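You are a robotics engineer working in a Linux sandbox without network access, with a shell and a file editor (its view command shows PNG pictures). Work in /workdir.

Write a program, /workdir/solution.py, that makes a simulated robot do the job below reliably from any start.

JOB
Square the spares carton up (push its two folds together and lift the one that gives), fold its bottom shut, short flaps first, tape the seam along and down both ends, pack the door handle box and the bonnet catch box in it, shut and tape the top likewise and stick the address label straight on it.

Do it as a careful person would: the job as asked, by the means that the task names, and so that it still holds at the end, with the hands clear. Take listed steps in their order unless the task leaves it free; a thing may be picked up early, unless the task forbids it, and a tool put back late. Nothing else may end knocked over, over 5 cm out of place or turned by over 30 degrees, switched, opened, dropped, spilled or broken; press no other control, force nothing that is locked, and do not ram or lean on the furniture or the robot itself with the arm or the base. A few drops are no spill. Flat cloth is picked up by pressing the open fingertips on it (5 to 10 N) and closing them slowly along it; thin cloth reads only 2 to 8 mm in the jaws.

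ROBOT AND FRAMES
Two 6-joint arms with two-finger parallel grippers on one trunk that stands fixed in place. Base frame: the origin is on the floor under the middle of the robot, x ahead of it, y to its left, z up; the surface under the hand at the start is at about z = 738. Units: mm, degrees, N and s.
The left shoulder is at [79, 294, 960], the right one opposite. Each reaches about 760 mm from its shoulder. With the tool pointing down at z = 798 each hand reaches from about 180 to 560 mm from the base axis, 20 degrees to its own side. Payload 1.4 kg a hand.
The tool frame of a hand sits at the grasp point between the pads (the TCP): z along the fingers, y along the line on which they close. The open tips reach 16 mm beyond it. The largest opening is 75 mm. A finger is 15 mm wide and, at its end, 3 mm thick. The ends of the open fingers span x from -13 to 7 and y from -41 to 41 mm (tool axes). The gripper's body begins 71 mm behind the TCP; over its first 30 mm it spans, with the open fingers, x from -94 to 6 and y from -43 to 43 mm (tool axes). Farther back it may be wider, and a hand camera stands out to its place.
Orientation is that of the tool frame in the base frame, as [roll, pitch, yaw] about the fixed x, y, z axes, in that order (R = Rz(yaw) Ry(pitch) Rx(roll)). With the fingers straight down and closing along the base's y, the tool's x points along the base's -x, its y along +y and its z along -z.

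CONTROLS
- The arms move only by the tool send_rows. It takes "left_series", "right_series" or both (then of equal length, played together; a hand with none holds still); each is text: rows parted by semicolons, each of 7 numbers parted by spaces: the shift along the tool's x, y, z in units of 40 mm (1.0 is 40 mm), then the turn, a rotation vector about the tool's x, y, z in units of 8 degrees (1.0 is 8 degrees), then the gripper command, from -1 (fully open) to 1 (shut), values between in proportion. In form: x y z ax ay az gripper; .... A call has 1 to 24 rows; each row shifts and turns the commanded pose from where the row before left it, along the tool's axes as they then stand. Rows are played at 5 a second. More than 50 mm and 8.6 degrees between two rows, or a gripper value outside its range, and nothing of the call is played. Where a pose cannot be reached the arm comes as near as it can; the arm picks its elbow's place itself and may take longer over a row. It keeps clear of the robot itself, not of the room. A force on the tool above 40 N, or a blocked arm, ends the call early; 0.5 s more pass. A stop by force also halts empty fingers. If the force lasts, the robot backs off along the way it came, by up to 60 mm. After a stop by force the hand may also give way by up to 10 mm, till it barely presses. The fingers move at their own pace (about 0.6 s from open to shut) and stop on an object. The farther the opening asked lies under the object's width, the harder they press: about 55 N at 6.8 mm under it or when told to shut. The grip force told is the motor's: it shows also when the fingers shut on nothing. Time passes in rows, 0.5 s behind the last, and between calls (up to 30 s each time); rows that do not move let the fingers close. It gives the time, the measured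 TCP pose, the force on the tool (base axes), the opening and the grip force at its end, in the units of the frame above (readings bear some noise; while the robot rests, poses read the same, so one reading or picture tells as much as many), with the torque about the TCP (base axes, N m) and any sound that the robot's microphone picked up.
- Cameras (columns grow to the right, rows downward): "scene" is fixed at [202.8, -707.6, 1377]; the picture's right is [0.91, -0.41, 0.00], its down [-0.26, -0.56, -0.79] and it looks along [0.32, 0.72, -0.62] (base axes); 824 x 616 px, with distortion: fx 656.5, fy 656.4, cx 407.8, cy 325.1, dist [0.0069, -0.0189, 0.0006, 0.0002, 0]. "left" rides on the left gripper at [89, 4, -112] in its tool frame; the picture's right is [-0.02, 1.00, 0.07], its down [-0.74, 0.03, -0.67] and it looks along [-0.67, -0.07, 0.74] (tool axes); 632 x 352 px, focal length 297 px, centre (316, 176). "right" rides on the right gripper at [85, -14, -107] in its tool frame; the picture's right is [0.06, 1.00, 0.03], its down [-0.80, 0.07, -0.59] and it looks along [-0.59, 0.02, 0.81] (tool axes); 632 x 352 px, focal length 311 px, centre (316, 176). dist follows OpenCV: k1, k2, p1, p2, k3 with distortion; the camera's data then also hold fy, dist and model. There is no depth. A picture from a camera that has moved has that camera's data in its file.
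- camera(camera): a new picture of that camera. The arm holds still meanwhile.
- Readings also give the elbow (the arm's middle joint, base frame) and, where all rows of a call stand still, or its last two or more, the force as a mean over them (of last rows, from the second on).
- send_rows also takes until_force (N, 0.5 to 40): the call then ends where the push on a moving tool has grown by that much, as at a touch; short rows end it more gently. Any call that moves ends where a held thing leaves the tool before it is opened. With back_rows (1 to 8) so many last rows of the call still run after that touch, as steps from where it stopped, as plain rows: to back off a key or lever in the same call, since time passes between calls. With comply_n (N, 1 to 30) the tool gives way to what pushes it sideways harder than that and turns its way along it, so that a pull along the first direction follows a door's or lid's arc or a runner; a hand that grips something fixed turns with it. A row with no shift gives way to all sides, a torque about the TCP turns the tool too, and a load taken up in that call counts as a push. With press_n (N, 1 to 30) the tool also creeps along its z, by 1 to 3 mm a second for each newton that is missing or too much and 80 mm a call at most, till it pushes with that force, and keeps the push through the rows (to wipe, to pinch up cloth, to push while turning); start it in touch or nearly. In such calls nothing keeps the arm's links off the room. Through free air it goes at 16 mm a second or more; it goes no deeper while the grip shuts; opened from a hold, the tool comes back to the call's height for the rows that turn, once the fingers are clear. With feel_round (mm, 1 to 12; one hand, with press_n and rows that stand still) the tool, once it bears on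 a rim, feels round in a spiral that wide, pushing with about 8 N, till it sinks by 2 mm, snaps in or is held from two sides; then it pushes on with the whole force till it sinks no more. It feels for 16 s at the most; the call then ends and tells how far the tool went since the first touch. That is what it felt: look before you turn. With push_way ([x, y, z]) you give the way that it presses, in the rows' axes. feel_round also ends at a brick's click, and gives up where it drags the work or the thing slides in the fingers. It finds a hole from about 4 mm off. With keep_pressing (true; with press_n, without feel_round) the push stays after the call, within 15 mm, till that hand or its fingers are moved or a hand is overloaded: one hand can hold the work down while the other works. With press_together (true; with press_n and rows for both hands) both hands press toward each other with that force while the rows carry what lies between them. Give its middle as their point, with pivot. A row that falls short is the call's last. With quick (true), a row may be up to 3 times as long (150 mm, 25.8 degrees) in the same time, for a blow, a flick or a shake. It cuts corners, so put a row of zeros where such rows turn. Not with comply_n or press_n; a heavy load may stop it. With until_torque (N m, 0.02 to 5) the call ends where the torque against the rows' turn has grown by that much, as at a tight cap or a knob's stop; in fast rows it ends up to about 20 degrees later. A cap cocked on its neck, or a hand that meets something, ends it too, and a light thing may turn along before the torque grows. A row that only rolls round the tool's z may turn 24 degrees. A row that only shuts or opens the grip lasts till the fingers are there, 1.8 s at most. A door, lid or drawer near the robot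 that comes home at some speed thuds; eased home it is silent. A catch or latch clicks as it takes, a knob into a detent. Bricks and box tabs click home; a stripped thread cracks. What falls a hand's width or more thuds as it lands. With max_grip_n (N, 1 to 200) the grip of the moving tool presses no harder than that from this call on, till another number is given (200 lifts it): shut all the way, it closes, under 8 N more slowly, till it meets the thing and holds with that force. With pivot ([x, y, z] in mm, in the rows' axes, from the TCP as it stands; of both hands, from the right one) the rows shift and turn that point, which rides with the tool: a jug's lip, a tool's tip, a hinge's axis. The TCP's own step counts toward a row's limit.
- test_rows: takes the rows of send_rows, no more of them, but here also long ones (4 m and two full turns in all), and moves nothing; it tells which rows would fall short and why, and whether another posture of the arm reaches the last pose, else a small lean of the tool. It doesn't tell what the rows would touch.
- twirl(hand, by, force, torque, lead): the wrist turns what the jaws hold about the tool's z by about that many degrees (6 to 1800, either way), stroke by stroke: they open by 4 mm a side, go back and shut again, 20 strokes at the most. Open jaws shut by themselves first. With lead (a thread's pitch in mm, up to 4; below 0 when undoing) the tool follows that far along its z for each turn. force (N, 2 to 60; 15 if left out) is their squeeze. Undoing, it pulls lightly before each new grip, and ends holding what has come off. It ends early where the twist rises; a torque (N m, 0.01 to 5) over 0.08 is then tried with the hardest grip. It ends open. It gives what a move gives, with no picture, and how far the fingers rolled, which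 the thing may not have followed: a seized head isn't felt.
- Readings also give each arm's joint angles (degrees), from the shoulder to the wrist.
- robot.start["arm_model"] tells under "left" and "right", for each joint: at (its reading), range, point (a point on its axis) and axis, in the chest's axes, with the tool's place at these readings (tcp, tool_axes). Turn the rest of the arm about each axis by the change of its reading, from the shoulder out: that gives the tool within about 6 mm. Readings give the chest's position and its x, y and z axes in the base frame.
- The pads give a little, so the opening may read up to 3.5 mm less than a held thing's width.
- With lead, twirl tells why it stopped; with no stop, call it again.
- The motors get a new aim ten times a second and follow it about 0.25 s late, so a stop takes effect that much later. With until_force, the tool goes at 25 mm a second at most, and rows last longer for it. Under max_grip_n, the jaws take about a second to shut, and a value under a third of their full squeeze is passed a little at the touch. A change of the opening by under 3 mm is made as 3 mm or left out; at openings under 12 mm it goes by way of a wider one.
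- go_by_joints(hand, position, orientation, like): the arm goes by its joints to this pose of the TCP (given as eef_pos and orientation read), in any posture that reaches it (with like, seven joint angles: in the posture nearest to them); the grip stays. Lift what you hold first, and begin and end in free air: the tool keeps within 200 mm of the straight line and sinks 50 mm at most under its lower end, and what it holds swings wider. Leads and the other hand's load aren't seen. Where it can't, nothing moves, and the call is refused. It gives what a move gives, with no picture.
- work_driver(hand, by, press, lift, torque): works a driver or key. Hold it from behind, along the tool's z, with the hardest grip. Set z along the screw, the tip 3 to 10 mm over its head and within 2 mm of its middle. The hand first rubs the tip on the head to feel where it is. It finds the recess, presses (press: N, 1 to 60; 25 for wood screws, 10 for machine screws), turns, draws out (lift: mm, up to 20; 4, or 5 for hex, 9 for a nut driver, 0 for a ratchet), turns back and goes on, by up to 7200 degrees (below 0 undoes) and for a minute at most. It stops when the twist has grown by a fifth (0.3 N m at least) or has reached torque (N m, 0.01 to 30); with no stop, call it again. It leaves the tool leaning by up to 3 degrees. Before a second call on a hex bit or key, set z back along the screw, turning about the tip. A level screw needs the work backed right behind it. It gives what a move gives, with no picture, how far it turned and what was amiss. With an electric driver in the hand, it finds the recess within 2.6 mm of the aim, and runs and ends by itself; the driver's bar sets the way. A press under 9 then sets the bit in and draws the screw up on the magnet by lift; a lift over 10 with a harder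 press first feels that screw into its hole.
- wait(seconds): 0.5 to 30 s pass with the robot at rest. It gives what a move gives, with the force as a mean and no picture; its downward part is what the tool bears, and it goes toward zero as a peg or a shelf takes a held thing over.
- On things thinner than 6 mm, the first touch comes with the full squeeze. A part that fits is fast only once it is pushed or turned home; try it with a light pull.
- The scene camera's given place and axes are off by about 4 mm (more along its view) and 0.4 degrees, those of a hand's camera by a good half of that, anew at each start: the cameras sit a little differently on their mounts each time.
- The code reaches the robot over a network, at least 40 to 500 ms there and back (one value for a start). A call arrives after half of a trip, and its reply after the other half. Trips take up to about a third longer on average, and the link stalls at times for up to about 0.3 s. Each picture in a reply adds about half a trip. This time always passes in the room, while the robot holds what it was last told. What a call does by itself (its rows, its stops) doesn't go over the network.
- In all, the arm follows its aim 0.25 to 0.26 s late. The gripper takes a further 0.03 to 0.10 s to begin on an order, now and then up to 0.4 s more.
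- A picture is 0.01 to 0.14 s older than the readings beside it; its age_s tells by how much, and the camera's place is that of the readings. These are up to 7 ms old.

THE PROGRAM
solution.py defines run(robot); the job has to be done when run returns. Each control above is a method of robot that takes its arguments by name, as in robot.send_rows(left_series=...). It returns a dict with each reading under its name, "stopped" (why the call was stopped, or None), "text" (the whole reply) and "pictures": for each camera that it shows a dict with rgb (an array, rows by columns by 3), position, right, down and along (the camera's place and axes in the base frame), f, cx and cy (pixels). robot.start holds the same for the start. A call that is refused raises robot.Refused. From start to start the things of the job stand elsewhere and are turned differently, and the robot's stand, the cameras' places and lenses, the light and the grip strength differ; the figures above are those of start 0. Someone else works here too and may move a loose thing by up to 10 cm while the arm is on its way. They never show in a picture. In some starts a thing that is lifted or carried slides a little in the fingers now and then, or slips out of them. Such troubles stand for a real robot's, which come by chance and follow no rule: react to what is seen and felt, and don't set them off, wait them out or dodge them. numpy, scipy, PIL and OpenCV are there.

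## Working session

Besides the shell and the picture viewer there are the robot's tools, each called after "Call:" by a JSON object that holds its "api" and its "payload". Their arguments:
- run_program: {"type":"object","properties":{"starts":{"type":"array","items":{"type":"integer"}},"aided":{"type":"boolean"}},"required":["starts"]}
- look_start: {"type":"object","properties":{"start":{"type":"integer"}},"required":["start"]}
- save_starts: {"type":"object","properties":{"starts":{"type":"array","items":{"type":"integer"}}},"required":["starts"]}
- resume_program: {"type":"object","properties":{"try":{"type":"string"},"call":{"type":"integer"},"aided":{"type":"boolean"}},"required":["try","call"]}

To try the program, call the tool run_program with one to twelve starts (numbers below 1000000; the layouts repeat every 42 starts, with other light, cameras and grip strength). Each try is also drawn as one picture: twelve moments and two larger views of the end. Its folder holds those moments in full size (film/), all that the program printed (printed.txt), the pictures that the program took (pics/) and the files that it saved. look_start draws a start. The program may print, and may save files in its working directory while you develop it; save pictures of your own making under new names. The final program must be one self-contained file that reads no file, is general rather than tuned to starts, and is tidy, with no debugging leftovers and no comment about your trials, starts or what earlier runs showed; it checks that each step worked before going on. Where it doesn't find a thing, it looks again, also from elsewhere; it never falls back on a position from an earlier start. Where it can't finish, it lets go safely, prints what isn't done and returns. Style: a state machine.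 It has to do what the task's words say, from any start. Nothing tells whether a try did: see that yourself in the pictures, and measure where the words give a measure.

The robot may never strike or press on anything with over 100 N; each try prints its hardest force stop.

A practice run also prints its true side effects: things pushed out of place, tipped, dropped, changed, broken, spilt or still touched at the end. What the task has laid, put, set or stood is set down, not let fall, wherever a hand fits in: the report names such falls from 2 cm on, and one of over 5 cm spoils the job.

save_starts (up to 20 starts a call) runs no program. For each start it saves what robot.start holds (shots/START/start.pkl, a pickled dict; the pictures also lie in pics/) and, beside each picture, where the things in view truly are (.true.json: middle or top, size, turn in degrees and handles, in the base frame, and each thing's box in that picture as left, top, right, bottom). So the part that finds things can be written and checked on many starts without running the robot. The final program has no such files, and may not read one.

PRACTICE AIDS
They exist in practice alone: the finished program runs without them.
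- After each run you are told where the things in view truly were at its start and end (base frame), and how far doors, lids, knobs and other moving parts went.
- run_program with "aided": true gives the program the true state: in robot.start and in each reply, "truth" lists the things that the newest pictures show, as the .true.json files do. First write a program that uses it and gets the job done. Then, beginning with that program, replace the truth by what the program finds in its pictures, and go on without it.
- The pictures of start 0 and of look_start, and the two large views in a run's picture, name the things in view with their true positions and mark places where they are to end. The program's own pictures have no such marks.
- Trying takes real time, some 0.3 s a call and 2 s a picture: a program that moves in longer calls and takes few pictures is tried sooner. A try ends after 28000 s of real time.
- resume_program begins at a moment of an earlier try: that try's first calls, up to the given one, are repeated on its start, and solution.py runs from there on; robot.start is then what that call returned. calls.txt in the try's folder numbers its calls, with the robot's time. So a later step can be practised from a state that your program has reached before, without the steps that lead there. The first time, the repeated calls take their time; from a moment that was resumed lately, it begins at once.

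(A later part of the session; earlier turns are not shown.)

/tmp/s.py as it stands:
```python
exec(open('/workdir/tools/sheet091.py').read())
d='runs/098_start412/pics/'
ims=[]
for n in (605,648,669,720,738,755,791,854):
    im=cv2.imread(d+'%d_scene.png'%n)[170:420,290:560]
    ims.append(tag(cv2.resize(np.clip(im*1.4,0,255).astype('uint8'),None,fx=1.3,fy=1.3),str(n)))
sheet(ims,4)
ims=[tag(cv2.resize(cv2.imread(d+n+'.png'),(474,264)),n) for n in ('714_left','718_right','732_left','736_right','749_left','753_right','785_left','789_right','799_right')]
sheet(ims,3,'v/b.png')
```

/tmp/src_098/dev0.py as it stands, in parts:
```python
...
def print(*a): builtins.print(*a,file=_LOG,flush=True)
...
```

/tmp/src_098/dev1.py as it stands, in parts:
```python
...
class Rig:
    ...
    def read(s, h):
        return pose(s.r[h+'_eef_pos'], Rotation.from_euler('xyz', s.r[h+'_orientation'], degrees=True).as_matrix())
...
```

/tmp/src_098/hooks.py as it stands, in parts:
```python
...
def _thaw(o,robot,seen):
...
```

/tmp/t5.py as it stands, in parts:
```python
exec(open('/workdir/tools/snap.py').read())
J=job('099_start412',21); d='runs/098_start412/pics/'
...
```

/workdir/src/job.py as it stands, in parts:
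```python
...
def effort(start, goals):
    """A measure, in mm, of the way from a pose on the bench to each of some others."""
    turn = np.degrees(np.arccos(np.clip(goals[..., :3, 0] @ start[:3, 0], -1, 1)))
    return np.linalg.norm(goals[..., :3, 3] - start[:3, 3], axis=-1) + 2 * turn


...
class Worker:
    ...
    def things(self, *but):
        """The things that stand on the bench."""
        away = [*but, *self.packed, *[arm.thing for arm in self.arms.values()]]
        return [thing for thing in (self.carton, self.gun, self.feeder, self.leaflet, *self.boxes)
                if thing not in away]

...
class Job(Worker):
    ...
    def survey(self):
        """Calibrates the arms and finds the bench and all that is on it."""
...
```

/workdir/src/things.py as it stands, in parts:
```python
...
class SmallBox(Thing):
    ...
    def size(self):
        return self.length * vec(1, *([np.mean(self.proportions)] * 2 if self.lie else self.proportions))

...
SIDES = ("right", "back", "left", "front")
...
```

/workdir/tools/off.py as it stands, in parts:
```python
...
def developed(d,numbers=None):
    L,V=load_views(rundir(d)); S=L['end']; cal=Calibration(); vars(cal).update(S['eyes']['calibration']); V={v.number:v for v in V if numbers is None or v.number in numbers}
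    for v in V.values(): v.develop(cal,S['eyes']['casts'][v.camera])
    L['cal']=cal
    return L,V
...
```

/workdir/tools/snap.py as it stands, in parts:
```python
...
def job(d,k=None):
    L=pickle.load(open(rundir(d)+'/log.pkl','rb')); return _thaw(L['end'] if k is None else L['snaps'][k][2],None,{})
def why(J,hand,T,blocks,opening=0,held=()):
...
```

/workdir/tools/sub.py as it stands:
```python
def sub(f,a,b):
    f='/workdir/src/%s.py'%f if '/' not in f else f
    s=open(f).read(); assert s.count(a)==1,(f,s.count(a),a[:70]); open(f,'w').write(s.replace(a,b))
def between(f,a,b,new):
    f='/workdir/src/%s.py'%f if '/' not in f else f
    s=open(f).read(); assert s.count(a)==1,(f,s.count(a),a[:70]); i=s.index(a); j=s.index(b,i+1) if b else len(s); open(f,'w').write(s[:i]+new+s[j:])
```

```bash
cd /workdir && cat src/ways.py
```

```text
# ---------------------------------------------------------------- ways of the hands
# Edges have frames like the flaps' hinges: x along the edge, y outward, z up.

EITHER = (1, -1)
OUTWARD = {"left": -1, "right": 1}          # each hand's end of the carton, along its x


def stance(side, tilt, lean=0, twist=0):
    """A hand over an edge: its camera toward side * x, tilted outward, leaning toward x."""
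    return rot(Z, twist) @ rot(X, -tilt) @ rot(Y, lean) @ axes(-Z, side * X)


def touch(frame, turn, point, push=NO_PUSH):
    """The station with the fingertips at a point; turn, point and push are given in the frame."""
    return frame @ tip_at(vec(*point), turn), frame[:3, :3] @ vec(*push)


def reaching(hand, point, pitch, roll):
    """A hand over a point, its fingers pitched away from its shoulder."""
    return rot(Z, heading(point - BASE[hand])) @ rot(Y, -pitch) @ TOOL_DOWN @ rot(Z, roll)


def dragging_way(hand, points, press, pitch, roll):
    """Presses the fingertips on the first point, draws them along the others and lifts them."""
    def at(point, up=0, push=NO_PUSH):
        return tip_at(point + Z * up, reaching(hand, points[0], pitch, roll)), press * push

    drawn = [at(b, 0, 0.45 * unit(b - a + 1e-6) - Z) for a, b in itertools.pairwise(points)]
    return [at(points[0], 35), at(points[0]), at(points[0], 0, -Z), *drawn, at(points[-1]), at(points[-1], 35)]


def dragging_cost(hand, pitch, roll):
    """The tips are to bear with their pads, for the fingers' backs are slippery."""
    return abs(pitch - 10) / 4 + abs(roll) * (1 / 9 + pitch ** 2 / 4000)


DRAGGING = ((-10, 0, 10, 20, 30, 40, 45, 50, 55, 60, 68), (0, 22, -22, 45, -45))


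def squaring_way(carton, hand, side, tilt, twist):
    """The left fingertips stand on the bench as a stop. The right ones push the carton against
    them, and lead its right fold up and over."""
    flat, out = carton.skew < 20, OUTWARD[hand] * X
    base = carton.frame @ pose(-(75 * cos(carton.skew) + 10) * X)
    turn = rot(Z, -90 * OUTWARD[hand]) @ stance(side, tilt, twist=twist)
    foot = vec(-103, 0, 5)

    def at(angle, squeeze, down=0):
        fold = vec(105 + 150 * cos(angle), 0, 6 + 150 * sin(angle))
        push = unit(fold - foot) * squeeze
        if hand == "left":
            return foot, push - np.interp(angle, (20, 45), (5, 1.5)) * Z
        return fold, -push - down * Z

    first, down = at(carton.skew - 1, 0, 2 * flat)
    landing = first if hand == "left" else first + 28 * out
    way = [(landing + 40 * Z,), (landing + 2 * Z,), (landing, down), (first, down),
           at(carton.skew - 1, 8 * flat, 3 * flat)]
    for angle, *push in ((6, 8), (9, 16), (20, 16), (30, 11), (45, 6), (60, 4), (75, 3), (90, 3),
                         (100, 2, 1), (110, 1, 2), (112, 0, 3)):
        way.append(at(angle, *push) if angle > carton.skew else way[-1])
    if hand == "left":
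        way += [(foot + vec(-30, 0, 15),)] + [(foot + vec(-120, 0, 110),)] * 7
    else:
        way += [at(angle, 0, down) for angle, down in
                ((112, 3), (112, 3), (125, 3), (140, 3), (125, 2), (110, 1), (100, 0))]
        way.append((way[-1][0] + vec(80, 0, 30),))
    return [touch(base, turn, *station) for station in way]


SQUARING = (EITHER, (39, 48, 54), range(-30, 31, 15))
OVERFOLDED = 20                             # so many stations of that way lead to the farthest fold


def flap_grip(x, side, lean, fold=0, depth=50):
    """A hand that holds a flap by its faces, in the frame of the hinge."""
    return pose(R=rot(X, fold)) @ pose((x, CARD / 2, depth), stance(side, 0, lean))


def standing_way(carton, goal, side, lean, turn):
    """The lying tube is taken by its upper bottom flap and stood on its top flaps."""
    hinge, upright = carton.walls()["back"][0], goal @ level(0, 0, carton.waist, turn)
    enter = carton.hinge("back") @ pose(flap_grip(-15, side, lean, -8)[:3, 3], stance(side, 25, lean))
    way = [shifted(blend(carton.tube, upright, t), goal[:3, :3] @ (0, -near, up)) @ hinge
           @ flap_grip(-15, side, lean, -bend)
           for t, near, up, bend in ((0, 0, 0, 25), (.15, 0, 25, 25), (.3, 0, 42, 25), (.5, 8, 52, 15),
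                                     (.75, 16, 50, 11), (1, 24, 34, 7), (1, 16, 12, 4), (1, 0, 0, 0))]
    out = way[-1] @ pose(-55 * Z)
    return [enter @ pose(-60 * Z), enter, *way, out, shifted(out @ pose(-30 * Z), 12 * Z)]


STANDING = (EITHER, (-50, -42, -35, -27, -20), (0, 12))


def clamp(hand, frame, turn, across, height, gap=0, squeeze=0):
    """The station of a hand's tips on its end wall of a carton that stands in the frame."""
    end = OUTWARD[hand]
    return touch(frame, rot(Z, -90 * end) @ turn, (end * (111 + gap), across, height),
                 (-end * squeeze, 0, 0.04 * squeeze))


def clamping_cost(hand, side, tilt, lean):
    """The tips are to touch by one corner only, and the hand's flank is to stay off the wall."""
    return abs(abs(lean) - 28) + tilt / 10 + 2 * max(22 - tilt - side * lean, 0)


CLAMPING = (EITHER, (35, 45, 55), (-35, -25, -15, 15, 25, 35))


def sliding_way(carton, goal, hand, *option):
    at = partial(clamp, hand, turn=stance(*option), across=0, height=carton.middle[2] - carton.z + 20)
    return [at(carton.frame, gap=25), at(carton.frame), at(carton.frame, squeeze=7),
            at(goal, squeeze=7), at(goal), at(goal, gap=25)]


SLIDING = (EITHER, (22, 35, 45), (-45, -35, -25, -15, 15, 25, 35, 45))


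def turning_way(carton, aside, hand, *option):
    """Lifted by two points below its middle and aside of it, the carton swings over; it is then
    rolled on to its base."""
    path = [(0, 91, 25), (0, 91)] + [(across, height, 0, 7) for across, height in (
        (0, 91), (10, 105), (10, 118), (0, 128), (-10, 140), (-27, 143), (-27, 128), (-2, 124),
        (28, 112), (58, 96), (68, 88))] + [(68, 88), (68, 88, 30)]
    return [clamp(hand, carton.frame @ pose(-aside * Y), stance(*option), *station) for station in path]


def flap_push(angle, rest, force):
    """The push, in the hinge's frame, that bends a flap from its rest to an angle."""
    return -force * np.clip((angle - rest + 4) / 24, 0, 1) * rot(X, min(angle, 130)) @ Y


def folding_way(carton, hand, side, tilt, lean):
    """The jaws come down over an upright short flap, or else beside its wall. The outer finger
    pushes the flap far into the carton; then the hand goes back, and down beside the wall."""
    def beside(*places):
        return [touch(hinge, stance(side, tilt, lean), (36 * side, *place)) for place in places]

    hinge, rest, askew = carton.hinge(hand), getattr(carton, hand), tilt * (hand == "left")
    held = hinge @ flap_grip(36 * side, side, lean, -askew, 62)
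    inward = -0.7 * askew * hinge[:3, 1]
    way = [shifted(held, inward + 52 * Z), shifted(held, inward), held]
    if rest > UPRIGHT:
        way = beside((40, 90), (40, -18), (24, -18))
    for a, force in ((-8, 0), (20, 5), (35, 5), (50, 5), (70, 5), (90, 5), (115, 5), (135, 5), (148, 6),
                     (120, 3), (90, 0), (50, 0), (10, 0)):
        point = rot(X, a) @ (36 * side, 5, 56) - rot(X, -tilt) @ Y * FOLDING_OPENING / 2
        way.append(touch(hinge, stance(side, tilt, np.interp(a, (0, 90), (lean, 3 * side))), point,
                         flap_push(a, rest, force)))
    return way + beside((-5, 88), (40, 80), (40, -18), (24, -18))


FOLDING = (EITHER, (16, 21), (0, 12, -12, 24, -24))
FOLDING_OPENING, UPRIGHT = 36, 20


def creasing_way(hinge, rest, second, side, lean):
    """A hand pushes a long flap in and holds it down. The second one first backs its wall."""
    fold = [((0, 30, 55),)] + [(rot(X, a) @ (0, 7, 55), flap_push(a, rest, 10 if a == 90 else 6.5))
                               for a in (0, 20, 35, 50, 62, 75, 90)]
    backing = [((0, out, -15),) for out in (30, *[7] * 7, 30)]
    path = backing + fold if second else fold + [(fold[-1][0], -13 * Z)] * len(backing)
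    path += [((0, -50, 30),), ((0, -30, 55),), ((0, 30, 55),)]
    return [touch(hinge, stance(side, 35, lean), *station) for station in path]


CREASING = (EITHER, range(-30, 31, 5))


def tucking_way(hinge, lean):
    """The far long flap is taken by its end and bent in over the short flaps."""
    way = [hinge @ flap_grip(-82, -1, lean, fold, 56) for fold in (0, 20, 40, 62, 35)]
    return ([way[0] @ pose(-55 * Z), way[0]] + [(T, -3 * Z) for T in way[1:4]]
            + [way[4], way[4] @ pose(-60 * Z)])


def pinning_way(hinge, tilt):
    """The open fingers hold both short flaps down."""
    return [touch(hinge, rot(X, tilt) @ axes(-Z, -Y), (6, -102, up), -Z * down)
            for up, down in ((105, 0), (30, 0), (-5, 3))]


TUCKING, PINNING = [(-60, -52, -68)], [(18, 24)]


def box_grip(box, side, pitch, roll):
    """A hand that holds a box across its width, near its top, in the box's frame."""
    return pose(Z * (box.size[2] - 7), rot(X, roll) @ rot(Z, 90 - 90 * side) @ rot(Y, -pitch) @ TOOL_DOWN)


def in_carton(carton, box, end, x, y, z, pitch, lean):
    """A hand that holds a box at a height over the carton's floor, its camera toward one end."""
    return carton.frame @ pose((end * x, y, z + box.size[2] + 1),
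                               rot(X, lean) @ rot(Z, 90 - 90 * end) @ rot(Y, -pitch) @ TOOL_DOWN)


def packing_way(carton, box, first, end, pitch, lean):
    """A box goes down the middle of the carton and then aside, the hand leaning clear of the
    wall: the first box to the far side, the second to the near one."""
    at = partial(in_carton, carton, box, end)
    aside, last, early = (63 - box.girth / 2, 19, 0.25) if first else (box.girth / 2 - 53, -4, 0.5)
    return [at(-10, 0, 212, pitch, lean), at(-10, 0, 150, 0.7 * pitch, 0.7 * lean),
            at(-6, 0, 95, 3 + 0.3 * pitch, 0.3 * lean), at(10, early * aside, 62, 8, 0.3 * last),
            at(12, (early + 0.5) * aside, 33, 6, 0.7 * last), at(12, aside, 0.42 * abs(last), 6, last)]


def sweeping_way(carton, box, end, pitch, lean):
    """Shut fingers go down by the near wall and sweep a box that has fallen in to the far side."""
    at = partial(in_carton, carton, box, end)
    down = packing_way(carton, box, False, end, pitch, lean)[:4]
    return down + [at(12, -46, 36, 6, -20), at(12, -50, 9, 6, -23), at(12, -15, 10, 6, -7),
                   (at(12, 66 - box.girth, 10, 6, 9), 1.2 * carton.frame[:3, 1])] + down[::-1]


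PACKING = (EITHER, (0, 16, 32), (-15, 0, 15, 25))


def gun_grip(side, pitch, roll=0, along=-64):
    """A hand on the gun's handle, in the gun's frame; with side -1 its camera faces the nose."""
    return pose((along, -17, 26), rot(X, roll) @ rot(Y, -pitch) @ TOOL_DOWN @ rot(Z, 90 - 90 * side))


TAPING_GRIP = gun_grip(-1, 24)
GUN_GRIPS = np.array([gun_grip(side, pitch, roll) for roll in (0, 10, -10, 18, -18, 26, -26)
                      for pitch in (24, 12, 3, 36, 48, -12, -24) for side in EITHER if pitch > 0 or side < 0])
TAKING_UP = np.array([[pose(65 * Z) @ TAPING_GRIP, TAPING_GRIP]])
ON_BACK = pose((0, 48, -4))                 # where the handle is when the gun lies plate up


def gun_grips(gun):
    """The grips on the gun as it lies; on edge, its nose may stand up in the hand's way."""
    if gun.lie % 180 == 0:
        return ON_BACK @ GUN_GRIPS if gun.lie else GUN_GRIPS
    return np.array([pose((26, 7, 55), gun_grip(side, pitch)[:3, :3]) @ pose(-36 * Z, rot(X, roll))
                     for roll in (0, 14, -14) for pitch in (15, 30, 0, 45, -12, -25, -40) for side in (-1, 1)
                     if gun.lie > 0 or pitch > 5 + 20 * side])


def leaning_over(gun):
    """From where a gun is to lie, to its frame on edge, leant so far that it settles on its plate."""
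    side = sin(gun.lie)
    return pose((7 - 55 * side) * Y, rot(X, -58 * side)) @ pose(-(7 + 29 * side) * Y)


def hoisting_way(side, pitch, lean):
    """In the gun's frame: the hand comes down on the end of the handle and raises it till the
    gun hangs from it. Backwards, it lays a hanging gun down."""
    return np.array([pose(R=rot(X, lean * max(z - 65, 0) / 185)) @ pose((x, 0, z)) @ gun_grip(side, pitch, along=-122)
                     for x, z in ((0, 65), (0, 0), (9, 69), (48, 149), (113, 207), (172, 250))])


HOISTING = (EITHER, (24, 5, 42), (0, 15, -15, 28, -28))


def taping_way(top, grip, path):
    """Stations for the roller: along the seam, height, the handle's slope, and the push."""
    way = []
    for along, up, slope, push in path:
        turn = axes(-Y, X * cos(slope) - Z * sin(slope))
        inward = -Z - 0.1 * X if up > 10 else -np.sign(along) * X
        way.append((top @ pose(vec(along, 0, up) - turn @ Gun.point, turn) @ grip,
                    push * top[:3, :3] @ inward))
    return way


TAPE_APPROACH = [(150, 70, 75, 0), (150, -20, 84, 0), (135, -47, 87, 0)]
TAPE_START = [(121, -46, 87, 2), (121, -46, 87, 5), (121, -32, 87, 5)]
TAPE_UP = [(121, -18, 87, 4.5), (121, -6, 86, 2.5), (119, 7, 84, 1)]
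TAPE_ON = [(along, 12.5, 85, push) for along, push in ((88, 3.5), (76, 6), (62, 9), (46, 9), (28, 9))]
TAPE_ALONG = [(28 - 19 * i, 12.5, 85 - 7.5 * i, 9 - i / 3) for i in range(7)]
TAPE_DOWN = [(-95, 12.5, 39, 4), (-104, 12.5, 39, 1.5), (-117, 10.5, 39, 0.2), (-124, -11, 39, 0.5),
             (-121, -16, 39, 2.5), *[(-121, up, 39, 5) for up in (-27, -39, -50)]]
TAPE_CUT = [(-121, -51, 52, 5), (-123, -52, 61, 5), (-126, -53, 70, 5)]
TAPE_LEAVE = [(-150, -57, 60, 0), (-156, -20, 52, 0)]


def shutting_way(top, lean):
    """The open fingers press both long flaps down near the left end."""
    return [touch(top, rot(Y, -lean) @ TOOL_DOWN, (along, 0, up), -Z * down) for along, up, down in (
        (-65, 100, 0), (-65, 45, 0), (-65, 35, 8), (-65, 15, 14), (-65, 0, 16), (-70, 10, 0),
        (-90, 50, 0))]


SHUTTING = [(40, 34, 28)]


def pressing_way(top, point, force, bearing, tilt, roll):
    """Shut fingers come down on a point of the top."""
    turn = stance(1, tilt, twist=bearing) @ rot(Z, roll)
    return [touch(top, turn, (*point, up), -Z * down) for up, down in ((28, 0), (3, 0), (3, force))]


PRESSING = (range(0, 360, 15), (25, 40, 55, 65), range(0, 360, 45))


def steadying_way(top, *option):
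    return pressing_way(top, (-15, 45), 15, *option)


def label_grip(side, pitch, slant):
    """A hand that holds the label by its free end, in a frame there with y along the label."""
    return pose((0, 2, 0), rot(Z, slant) @ rot(X, -pitch) @ axes(Y, side * X))


def peeling_way(feeder, grip):
    """The tips pass over and under the label's free end; shut, they draw it back and up."""
    at = feeder.frame @ pose(feeder.label_end) @ grip
    back, raised = -unit(at[:3, 2] * (1, 1, 0)), -TIP[2] * at[2, 2] * Z
    return ([shifted(at, out * back + part * raised) for out, part in ((36, 2), (28, 1), (2, 1), (0, .5))]
            + [shifted(at, up * Z - out * feeder.frame[:3, 1])
               for out, up in ((10, 8), (30, 18), (50, 40), (70, 90))])


PEELING = (EITHER, (14, 18, 22, 28, 34), range(-30, 31, 10))


def labelling_way(top, side, slant):
    """The hanging label is lowered on to the far long flap, and the hand is drawn off its end."""
    at = top @ level(-56, 36, 0, -90) @ label_grip(side, 22, 0.98 * slant + 0.8)
    return [shifted(at, up * Z) for up in (100, 62, 13)] + [shifted(at, 16 * Z - 40 * top[:3, 0])]


def moves_of(work, carton):
    """The hand, the way and its options for each move of a piece of work on the standing carton."""
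    back, front = carton.hinge("back"), carton.hinge("front")
    stroke = TAPE_APPROACH + TAPE_ALONG + TAPE_DOWN + TAPE_CUT
    moves = {"short": [(hand, partial(folding_way, carton, hand), FOLDING) for hand in HANDS],
             "long": [("left", partial(tucking_way, back), TUCKING), ("right", partial(pinning_way, back), PINNING)]
             + [(hand, partial(creasing_way, hinge, 0, hinge is front), CREASING)
                for hand, hinge in zip(HANDS, (back, front))],
             "tape": [("left", partial(shutting_way, carton.top), SHUTTING),
                      ("right", partial(taping_way, carton.top, TAPING_GRIP, stroke), ())],
             "turn": [(hand, partial(turning_way, carton, 21, hand), CLAMPING) for hand in HANDS]}
    return moves[work] + [(hand, partial(sliding_way, carton, carton.frame, hand), CLAMPING) for hand in HANDS]
```

```bash
cd /workdir && python3 - <<'E'
exec(open('/workdir/tools/sub.py').read())
sub('/workdir/tools/snap.py',"return _thaw(L['end'] if k is None else L['snaps'][k][2],None,{})","J=_thaw(L['end'] if k is None else L['snaps'][k][2],None,{})\n    vars(J.carton).setdefault('folded',{s for s in SIDES if getattr(J.carton,s)>30}); return J")
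E
time python3 /tmp/t5.py 2>&1 | head -60
```

```text
377 -232 -76 [np.float64(0.0), np.float64(-3.0), np.float64(0.0), np.float64(0.0)] ('right', 'back', 'left', 'front')
375 -233 -75 [np.float64(0.0), np.float64(-3.0), np.float64(0.0), np.float64(0.0)] ('right', 'back', 'left', 'front')
-18 884.8; -6 885.7; 6 886.6; 18 886.6; 30 884.6; 42 883.5; 54 883.8; 66 884.6; 78 883.5; 90 881.0; 102 877.4; 114 881.1; 
goal [378.  -70.  730.7]
left [-116.   16.  267.] 89.0
left [-118.   17.  257.] 80.0
left [-120.   19.  248.] 70.0
left [-122.   20.  238.] 61.0
left [-125.   22.  228.] 53.0
left [-127.   23.  218.] 45.0
left [-130.   24.  208.] 37.0
left [-133.   25.  199.] 31.0
left [-136.   26.  189.] 28.0
left [-139.   26.  179.] 27.0
left [-142.   27.  169.] 30.0
left [-146.   28.  160.] 34.0
left [-150.   28.  150.] 37.0
left [-150.   28.  150.] 37.0
left [-148.   26.  144.] 36.0
left [-147.   24.  138.] 34.0
left [-145.   21.  131.] 33.0
left [-144.   19.  125.] 32.0
left [-143.   17.  119.] 31.0
left [-142.   15.  112.] 30.0
left [-140.   12.  106.] 29.0
left [-139.   10.  100.] 28.0
left [-138.    7.   94.] 27.0
left [-138.    5.   87.] 26.0
left [-137.    2.   81.] 25.0
left [-136.    0.   74.] 25.0
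right [ -2. -83. 238.] 56.0
right [  7. -76. 238.] 56.0
right [ 16. -69. 238.] 56.0
right [ 25. -62. 239.] 58.0
right [ 34. -55. 239.] 60.0
right [ 44. -48. 240.] 63.0
right [ 54. -41. 241.] 66.0
right [ 64. -35. 243.] 70.0
right [ 75. -28. 244.] 71.0
right [ 86. -22. 246.] 69.0
right [ 97. -16. 248.] 69.0
right [108. -10. 250.] 71.0
right [120.  -4. 253.] 75.0
right [120.  -4. 253.] 75.0
right [123.  -2. 239.] 62.0
right [126.  -0. 225.] 50.0
right [129.   1. 210.] 38.0
right [131.   3. 196.] 29.0
right [133.   4. 181.] 23.0
right [135.   4. 166.] 23.0
right [136.   4. 151.] 25.0
right [137.   4. 136.] 25.0
right [137.   4. 120.] 26.0
right [137.   3. 105.] 26.0
right [137.   2.  90.] 26.0
right [136.   0.  75.] 25.0
real	0m23.865s
user	0m23.222s
sys	0m0.203s
```

```bash
cd /workdir && cat tools/off.py; cat src/rig.py
```

```text
"""offline: load a run's views with the real program's classes"""
import sys,pickle,json,glob,os,time
sys.path.insert(0,'/workdir/tools')
from mont import mont
for _n in ('kin','rig','eyes','things'):
    if os.path.exists('/workdir/src/%s.py'%_n): exec(compile(open('/workdir/src/%s.py'%_n).read(),'/workdir/src/%s.py'%_n,'exec'))
np.set_printoptions(precision=1,suppress=True,linewidth=170)
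def rundir(p): return sorted(glob.glob('/workdir/runs/'+p+'*' if not p[-1:]=='$' else '/workdir/runs/'+p[:-1]))[0]
class _A: pass
def load_views(d):
    L=pickle.load(open(d+'/log.pkl','rb'))
    fs=[f for f in sorted(glob.glob(d+'/pics/*.png'),key=lambda f:int(os.path.basename(f).split('_')[0])) if not os.path.basename(f).startswith('000')]
    V=[]; fs=fs[len(fs)-sum(c[0]=='camera' for c in L['calls']):]
    for v in L['views']:
        if v['number']==0: continue
        f=fs[v['number']-1]; P=json.load(open(f[:-4]+'.json')); P['rgb']=cv2.imread(f)[:,:,::-1]
        arms={}
        for h in HANDS:
            a=arms[h]=_A(); a.read_joints=q=v['joints'][h]; a.width=v['widths'][h]; a.held=v.get('held',{}).get(h,()); a.reading=link_frames(h,q)[-1]
            if int(os.path.basename(d)[:3])<49:
                q=q+droop(h,q); q[0]=np.clip(V[-1].joints[h][0] if V else 0,q[0]-.08,q[0]+.08); a.read_joints=q
        w=View(v['camera'],P,arms); w.place=v['place']; w.given=v['given'] if int(os.path.basename(d)[:3])>=49 else w.given; w.file=f; w.number=v['number']; V.append(w)
    cams=[c for c in L['calls'] if c[0]=='camera']
    for w in V: w.truth={t['name']:t for t in cams[w.number-1][2].get('truth') or []}
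    return L,V
def calibrated(d):
    L,V=load_views(d); c=d+'/cal.pkl'
    if not os.path.exists(c):
        cal,spots,n=Calibration.fitted(V,[features_of(v) for v in V]); pickle.dump((vars(cal),spots,n),open(c,'wb'))
    v,spots,n=pickle.load(open(c,'rb')); cal=Calibration(); vars(cal).update(v)
    T={}
    casts={c:colour_cast([w for w in V if w.camera==c]) for c in CAMERAS}
    for w in V: w.develop(cal,casts[w.camera]); T.update(w.truth)
    return cal,spots,V,T
def draw(v,things,half=None,n=240):
    im=v.rgb[:,:,::-1].copy(); k=1; o=np.zeros(2)
    if half:
        m=things[0].middle; k=n/2/(half*v.lens[0,0]/max(v.depths(m),50)); o=n/2-k*v.pixels(m); im=cv2.warpAffine(im,np.array([[k,0,o[0]],[0,k,o[1]]]),(n,n),flags=cv2.INTER_CUBIC)
    for t in things:
        for c,_ in t.parts():
            c=apply(t.frame,c)
            if v.depths(c).min()>10: cv2.polylines(im,[cv2.convexHull(((v.pixels(c)*k+o)*16).astype(np.int32))],True,(0,255,0),1,cv2.LINE_AA,4)
    return im
def developed(d,numbers=None):
    L,V=load_views(rundir(d)); S=L['end']; cal=Calibration(); vars(cal).update(S['eyes']['calibration']); V={v.number:v for v in V if numbers is None or v.number in numbers}
    for v in V.values(): v.develop(cal,S['eyes']['casts'][v.camera])
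    L['cal']=cal
    return L,V
def thing(v):
    t=object.__new__(globals()[v['__c']]); vars(t).update({a:b for a,b in v.items() if a[:2]!='__'}); return t
def row(ims,f='/workdir/v/a.png'):
    H=max(i.shape[0] for i in ims); cv2.imwrite(f,np.hstack([np.pad(i,((0,H-i.shape[0]),(0,4),(0,0))) for i in ims]))


# ---------------------------------------------------------------- moving the arms
# A way is a list of stations. A station is a true tool pose, or such a pose and the force
# with which the tool is to push there; the soft joints are sent that much beyond the pose.

NO_PUSH = np.zeros(3)
TRUNK = [block(np.eye(4), (-200, -438, 0), (168, 438, 860)),
         block(np.eye(4), (-100, -50, 0), (10, 50, 2000))]


class Trouble(Exception):
    """A step cannot go on as planned."""


class NoRoom(Trouble):
    """A move was not begun, because it is out of reach or something is in its way."""


def other_hand(hand):
    return HANDS[hand == "left"]


def with_push(station):
    return station if isinstance(station, tuple) else (station, NO_PUSH)


def poses_of(way):
    return np.array([with_push(station)[0] for station in way])


class Arm:
    """One arm: where it is read, where it truly aims, and what it holds."""

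    def __init__(self, hand, reply):
        self.hand = hand
        self.offsets = np.zeros(6)          # true joint angles less the read ones
        self.read_joints, self.push = np.zeros(6), NO_PUSH
        self.take(None)
        self.read(reply)
        self.opening = self.width
        self.rest_here()

    def read(self, reply):
        turn = Rotation.from_euler("xyz", reply[self.hand + "_orientation"], degrees=True)
        self.reading = pose(reply[self.hand + "_eef_pos"], turn.as_matrix())
        q = joints_for(self.hand, self.reading)[0]
        q += droop(self.hand, q, self.load(q, self.push))
        q[0] = np.clip(self.read_joints[0], q[0] - PLAY[0], q[0] + PLAY[0])
        self.read_joints = q
        self.width, self.posture = reply[self.hand + "_width"], list(reply[self.hand + "_joint angles"])

    def rest_here(self):
        self.command, self.joints = self.reading, self.read_joints + self.offsets
        self.push, self.trim = NO_PUSH, np.zeros(6)

    def take(self, thing, grip=None):
        """Notes what the hand holds, by which grip, and from which point it then pushes."""
        self.thing, self.grip, self.held, self.point = thing, grip, (), TIP
        if thing:
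            balls = thing.balls()
            self.held = np.c_[apply(inv(grip), balls[:, :3]), balls[:, 3]]
            self.point = apply(inv(grip), thing.point)

    @property
    def aim(self):
        return link_frames(self.hand, self.joints)[-1]

    @property
    def place(self):
        return link_frames(self.hand, self.read_joints + self.offsets)[-1]

    @property
    def busy(self):
        return len(self.held) > 0 or self.push.any()

    @property
    def holds(self):
        return bool(self.thing) and abs(self.width + 1 - self.thing.girth) < 9

    @property
    def lag(self):
        """From where the point that pushes is, to where it should be."""
        return apply(self.aim, self.point) - apply(self.place, self.point)

    def balls(self):
        return shunned(arm_balls(self.hand, self.joints, self.width, self.held))

    def sweeps(self, way):
        """The balls of the arm at all stations of a way."""
        q = self.solve(poses_of(way))[0]
        centres, radii = shunned(arm_balls(self.hand, q, self.width, self.held))
        return centres.reshape(-1, 3), np.tile(radii, len(way))

    def solve(self, poses):
        q, margin = joints_for(self.hand, poses)
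        read = q - self.offsets
        return q, np.minimum(margin, np.minimum(read - JOINT_LOW, JOINT_HIGH - read).min(-1))

    def takes(self, postures, poses):
        """Whether the arm takes just these postures for their poses, with room to spare."""
        q, margin = self.solve(poses)
        return (np.abs(q - postures).max(-1) < 1) & (margin > 6)

    def load(self, q, push):
        """The motors' torque for a push and for the weight of what is held."""
        tool = link_frames(self.hand, q)[-1]
        torque = jacobian(self.hand, q, apply(tool, self.point))[:, :3] @ push
        if self.thing:
            balance = apply(tool @ inv(self.grip), self.thing.balance)
            torque += jacobian(self.hand, q, balance)[:, 2] * self.thing.weight
        return torque

    def command_for(self, q, push):
        load = self.load(q, push)
        q = q - self.offsets - droop(self.hand, q, load) + self.trim + np.degrees(load / STIFFNESS)
        return link_frames(self.hand, np.clip(q, JOINT_LOW + 2, JOINT_HIGH - 2))[-1]

    def series(self, commands):
        """The text of the rows that lead from the present command through some others."""
        grip, lines = np.clip(1 - self.opening / 37.5, -1, 1), []
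        for a, b in itertools.pairwise([self.command, *commands]):
            step = inv(a) @ b
            numbers = [*step[:3, 3] / 40, *to_rotvec(step[:3, :3]) / 8, grip]
            lines.append(" ".join(f"{n:.5f}" for n in numbers))
        return "; ".join(lines)


class Rig:
    """Plans and plays the moves of both arms."""

    def __init__(self, robot):
        self.robot = robot
        self.arms = {hand: Arm(hand, robot.start) for hand in HANDS}
        self.sounds = ""

    def note(self, reply):
        for arm in self.arms.values():
            arm.read(reply)
        self.sounds += str(reply.get("heard") or "")

    def wait(self, seconds):
        self.note(self.robot.wait(seconds=seconds))

    def play(self, rows, **options):
        """Plays rows of (joint angles, push, command) for one hand or both."""
        for first in range(0, len(next(iter(rows.values()))), 24):
            call = {self.arms[hand]: rows[hand][first:first + 24] for hand in rows}
            reply = self.robot.send_rows(**options, **{
                arm.hand + "_series": arm.series([row[2] for row in call[arm]]) for arm in call})
            for arm in call:
                arm.joints, arm.push, arm.command = call[arm][-1]
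            self.note(reply)
            if reply["stopped"]:
                for arm in call:
                    arm.rest_here()
                raise Trouble(reply["stopped"])
            for hand in rows:
                if f"{hand} hand out of reach" in reply["text"]:
                    self.realign(hand)

    def rows_along(self, legs, step, turn):
        """Cuts legs into rows; a leg gives, for each hand, joint angles and push at t in 0..1."""
        rows = {hand: [] for hand in legs[0]}
        last = {hand: self.arms[hand].command for hand in rows}
        loaded = {hand: self.arms[hand].command_for(*at(0)) for hand, at in legs[0].items()}
        for left in range(round(max(apart(last[hand], loaded[hand])[1] for hand in rows) / 4), 0, -1):
            for hand, at in legs[0].items():
                last[hand] = blend(last[hand], loaded[hand], 1 / left)
                rows[hand].append((*at(0), last[hand]))
        for leg in legs:
            count = 1
            for hand, at in leg.items():
                point = pose(self.arms[hand].point)
                far, turned = apart(*[self.arms[hand].command_for(*at(t)) @ point for t in (0, 1)])
                count = max(count, math.ceil(max(far / step, turned / turn)))
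            while True:
                new = {hand: [(*s, self.arms[hand].command_for(*s))
                              for s in map(at, np.linspace(0, 1, count + 1)[1:])]
                       for hand, at in leg.items()}
                steps = [apart(a, b) for hand in new for a, b in
                         itertools.pairwise([last[hand]] + [row[2] for row in new[hand]])]
                if np.all(np.max(steps, 0) < (48, 8.4)):
                    break
                count += 1 + count // 3
                if count > 300:
                    raise Trouble("the arm cannot follow that way")
            for hand in rows:
                rows[hand] += new[hand]
                last[hand] = new[hand][-1][2]
        return rows

    def follow(self, step=20, turn=6, **ways):
        """Takes the hands straight from station to station, in step with each other."""
        def line(arm, a, b):
            point = pose(arm.point)

            def at(t):
                q, margin = arm.solve(blend(a[0] @ point, b[0] @ point, t) @ inv(point))
                if margin < -4:
                    raise NoRoom(f"the {arm.hand} hand cannot reach that pose")
                return q, a[1] + t * (b[1] - a[1])
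            return at

        legs = [{} for _ in range(max(map(len, ways.values())))]
        for hand, way in ways.items():
            arm = self.arms[hand]
            way = [(arm.aim, arm.push)] + [with_push(s) for s in way + way[-1:] * len(legs)]
            for leg, (a, b) in zip(legs, itertools.pairwise(way)):
                leg[hand] = line(arm, a, b)
        self.play(self.rows_along(legs, step, turn))

    def go(self, step=20, turn=6, **stations):
        self.follow(step, turn, **{hand: [station] for hand, station in stations.items()})

    def jaws(self, squeeze=200, **openings):
        rows = {}
        for hand, opening in openings.items():
            arm = self.arms[hand]
            arm.opening = opening
            rows[hand] = [(arm.joints, arm.push, arm.command)]
        self.play(rows, max_grip_n=squeeze)

    def settle(self, hand):
        """Takes out, in free air, what friction leaves between aim and place."""
        arm = self.arms[hand]
        arm.trim = arm.trim + np.clip(arm.joints - arm.read_joints - arm.offsets, -2, 2)
        self.go(**{hand: arm.aim})

    def track(self, hand, way):
        """Rolls along a surface, and takes out at each station how far the hand has strayed."""
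        arm = self.arms[hand]
        for T, push in way:
            self.go(8, 4, **{hand: (T, push)})
            normal = push / max(np.linalg.norm(push), 0.5)
            given = normal * (arm.lag @ normal)
            if np.linalg.norm(arm.lag - given) > 45:
                raise Trouble(f"the {hand} hand has strayed from its way")
            strayed = arm.solve(shifted(T, -given))[0] - arm.read_joints - arm.offsets
            arm.trim = arm.trim + 0.7 * np.clip(strayed, -2.5, 2.5)

    def realign(self, hand):
        """Makes the robot's commanded pose agree with the one that is kept here."""
        arm = self.arms[hand]
        for arm.command in (arm.command, arm.reading):
            turn = Rotation.from_matrix(arm.command[:3, :3]).as_euler("xyz", degrees=True)
            with suppress(self.robot.Refused):
                return self.note(self.robot.go_by_joints(
                    hand=hand, position=arm.command[:3, 3].tolist(), orientation=turn.tolist(),
                    like=arm.posture))
        raise Trouble(f"the {hand} hand is at the end of its reach")

    def steer(self, stations, squeeze):
        """Brings what both hands squeeze along a direction on to its place against friction."""
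        lead = {hand: np.zeros(3) for hand in stations}
        for _ in range(2):
            miss = {hand: (self.arms[hand].lag - lead[hand]) * (1, 1, 0) for hand in stations}
            common = sum(miss.values()) @ squeeze / 2
            for hand in stations:
                lead[hand] += 0.7 * (miss[hand] + (common - miss[hand] @ squeeze) * squeeze)
            self.go(8, **{hand: (shifted(T, lead[hand]), push) for hand, (T, push) in stations.items()})

    def bend(self, hand, stroke, inward):
        """One hand bends a flap along a stroke, and the other holds against it. Early in the
        stroke, both push harder till they have come as near to each other as they should."""
        def push_to(stations, extra=0):
            stations = [(T, push + extra * inward) for T, push in stations]
            self.follow(6, 5, **{hand: stations, holder.hand: [
                (hold, down - (push @ inward) * inward) for _, push in stations]})

        pusher, holder = self.arms[hand], self.arms[other_hand(hand)]
        hold, down, more = holder.aim, holder.push * Z, 0
        slack = holder.lag * down.any()
        push_to(stroke[:1])
        for station in stroke[1:4]:
            for _ in range(4):
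                push_to([station], more)
                lag = (pusher.lag - holder.lag + slack) @ inward
                more += np.clip(0.08 * (lag + 2), -1.5, 1.5)
                if lag < 5:
                    break
            if lag > 15:
                raise Trouble("a flap does not give")
        push_to(stroke[4:])

    def clearance(self, hand, q, blocks, opening, held, other, touching=False):
        """The least gap of each posture; with touching, the fingertips are left out."""
        balls = arm_balls(hand, q, opening, held)
        gaps = gaps_to_blocks(balls, blocks + TRUNK)
        upper, lower = [(balls[0][..., part, :], balls[1][part])
                        for part in (slice(0, 4), slice(11, None))]
        gap = np.minimum(gaps[..., 1:-4 if touching else None].min(-1),
                         gap_between(upper, lower) - 10)
        return gap if other is None else np.minimum(gap, gap_between(shunned(balls), other) - 15)

    def rate(self, hand, poses, blocks, opening=0, held=(), other=None):
        """For each row of poses, the least room that it leaves, in mm or in degrees of a joint."""
        q, room = self.arms[hand].solve(poses)
        room = room.min(-1)
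        near = room > -5
        if near.any():
            gaps = [self.clearance(hand, some, blocks, opening, held, other, touching=True).min(-1)
                    for some in np.array_split(q[near], 1 + near.sum() // 150)]
            room[near] = np.minimum(room[near], np.concatenate(gaps))
        return room

    def choose(self, hand, make, options, blocks, cost=lambda *option: 0, ample=10, **carried):
        """Of all combinations of options, the one for which make gives the best way."""
        options = list(itertools.product(*options))
        room = self.rate(hand, np.array([poses_of(make(*o)) for o in options]), blocks, **carried)
        merit = 4 * np.minimum(room, ample) + 20 * np.minimum(room, 2) - [cost(*o) for o in options]
        if room[merit.argmax()] < -3:
            raise NoRoom(f"the {hand} hand has no room for that")
        return options[merit.argmax()]

    def swing(self, hand, postures):
        """Takes an arm straight by its joints through some postures."""
        def line(a, b):
            return {hand: lambda t: (a + t * (b - a), NO_PUSH)}

        arm = self.arms[hand]
        arm.trim = np.zeros(6)
        legs = [line(a, b) for a, b in itertools.pairwise([arm.joints, *postures])]
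        self.play(self.rows_along(legs, *((25, 6) if arm.thing else (40, 8))))

    def travel(self, hand, goal, blocks, berth=12):
        """Takes a hand through free air, by way of up to two other postures."""
        arm, other = self.arms[hand], self.arms[other_hand(hand)].balls()
        start, (end, margin) = arm.joints, arm.solve(with_push(goal)[0])
        if margin < -3 or gap_between(arm.sweeps([goal]), other) < 5:
            raise NoRoom(f"the {hand} hand cannot reach that pose")

        def gap(q):
            return self.clearance(hand, q, blocks, max(arm.width, arm.opening), arm.held, other)

        def free(a, b):
            t = np.linspace(0, 1, 4 + int(np.abs(b - a).max() / 2.5))
            gaps = gap(a + t[:, None] * (b - a))
            ends = np.minimum(gaps[0] - 2 + 40 * t, gaps[-1] + 38 - 40 * t)
            return np.all(gaps >= np.minimum(berth, ends))

        if free(start, end):
            return self.swing(hand, [end])
        random = np.random.default_rng(0)
        vias = (start + (end - start) * np.clip(random.uniform(-0.5, 1.5, (1500, 1)), 0, 1)
                + random.normal(size=(1500, 6)) * random.uniform(4, 35, (1500, 1)))
        vias = np.clip(vias, JOINT_LOW + 14, JOINT_HIGH - 14)
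        vias = vias[arm.takes(vias, link_frames(hand, vias)[-1]) & (gap(vias) > 1.6 * berth)]
        vias = vias[np.argsort(sum(np.linalg.norm(vias - q, axis=1) for q in (start, end)))]
        firsts, lasts = [], []
        for via in vias[:400]:
            out, back = free(start, via), free(via, end)
            if out and back:
                return self.swing(hand, [via, end])
            firsts += [via] if out else []
            lasts += [via] if back else []
        for a, b in itertools.product(firsts[:40], lasts[:40]):
            if free(a, b):
                return self.swing(hand, [a, b, end])
        if berth > 3:
            return self.travel(hand, goal, blocks, 3)
        raise NoRoom(f"the {hand} hand finds no free way")
```

```bash
cd /workdir && cat > /tmp/t6.py <<'E'
exec(open('/workdir/tools/snap.py').read())
for d in sys.argv[1:]:
    t0=time.time()
    J0=job(d+'$',2)
    L,V=developed(d+'$',range(1,60))
    n=0
    for c in L['calls']:
        if c[2].get('clock',0)>L['snaps'][2][1]-0.2: break
        n+=c[0]=='camera'
    views=[v for k,v in V.items() if k<=n]
    J=job(d+'$',1); J.views=views
    J.look_around=lambda:None
    J.eyes.calibrate=lambda *a:None
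    _L=Leaflet; Leaflet=lambda *a:J0.leaflet
    try: J.survey()
    except Trouble as e: print('TROUBLE',e)
    Leaflet=_L
    print(d,n,*['%s (%.0f %.0f %.0f L%.0f)/(%.0f %.0f %.0f L%.0f)'%(a.name[:4],a.x,a.y,a.yaw,a.size[0],b.x,b.y,b.yaw,b.size[0]) for a,b in zip(J.things(),J0.things()) if effort(a.frame,b.frame)>3],'%.0fs'%(time.time()-t0),flush=True)
E
nproc; free -g | head -2; python3 /tmp/t6.py 099_start419 099_start412 099_start418 099_start420; grep -n -i "bonnet" runs/099_start419/*.txt | head -8
```

```text
2
               total        used        free      shared  buff/cache   available
Mem:               3           0           3           0           0           3
TROUBLE the bonnet catch box was not found
099_start419 47 door (441 51 -48 L128)/(707 -373 -138 L420) bonn (450 -200 0 L84)/(441 51 -48 L128) 23s
099_start412 47 18s
099_start418 47 19s
099_start420 47 19s
runs/099_start419/out.txt:77:  see bonnet #108 (627 390 138) err [ 95 158  -3] -18.6  -0.17 NOT FOUND
runs/099_start419/out.txt:78:  see bonnet #110 (627 390 138) err [ 95 158  -3] -18.6  -0.16 NOT FOUND
runs/099_start419/out.txt:79:  see bonnet #112 (627 390 138) err [ 95 158  -3] -18.6  -0.19 NOT FOUND
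runs/099_start419/out.txt:80:  see bonnet #117 (627 390 138) err [ 95 158  -3] -18.6  0.00 NOT FOUND
runs/099_start419/out.txt:81:pack: the bonnet catch box was not found
runs/099_start419/out.txt:85:  see bonnet #121 (627 390 138) err [ 95 158  -3] -18.6  -0.17 NOT FOUND
runs/099_start419/out.txt:86:  see bonnet #123 (513 144 -56) err [-20 -88   0] -31.8  0.43
runs/099_start419/out.txt:87:pack: the bonnet catch box is no longer where it was
```

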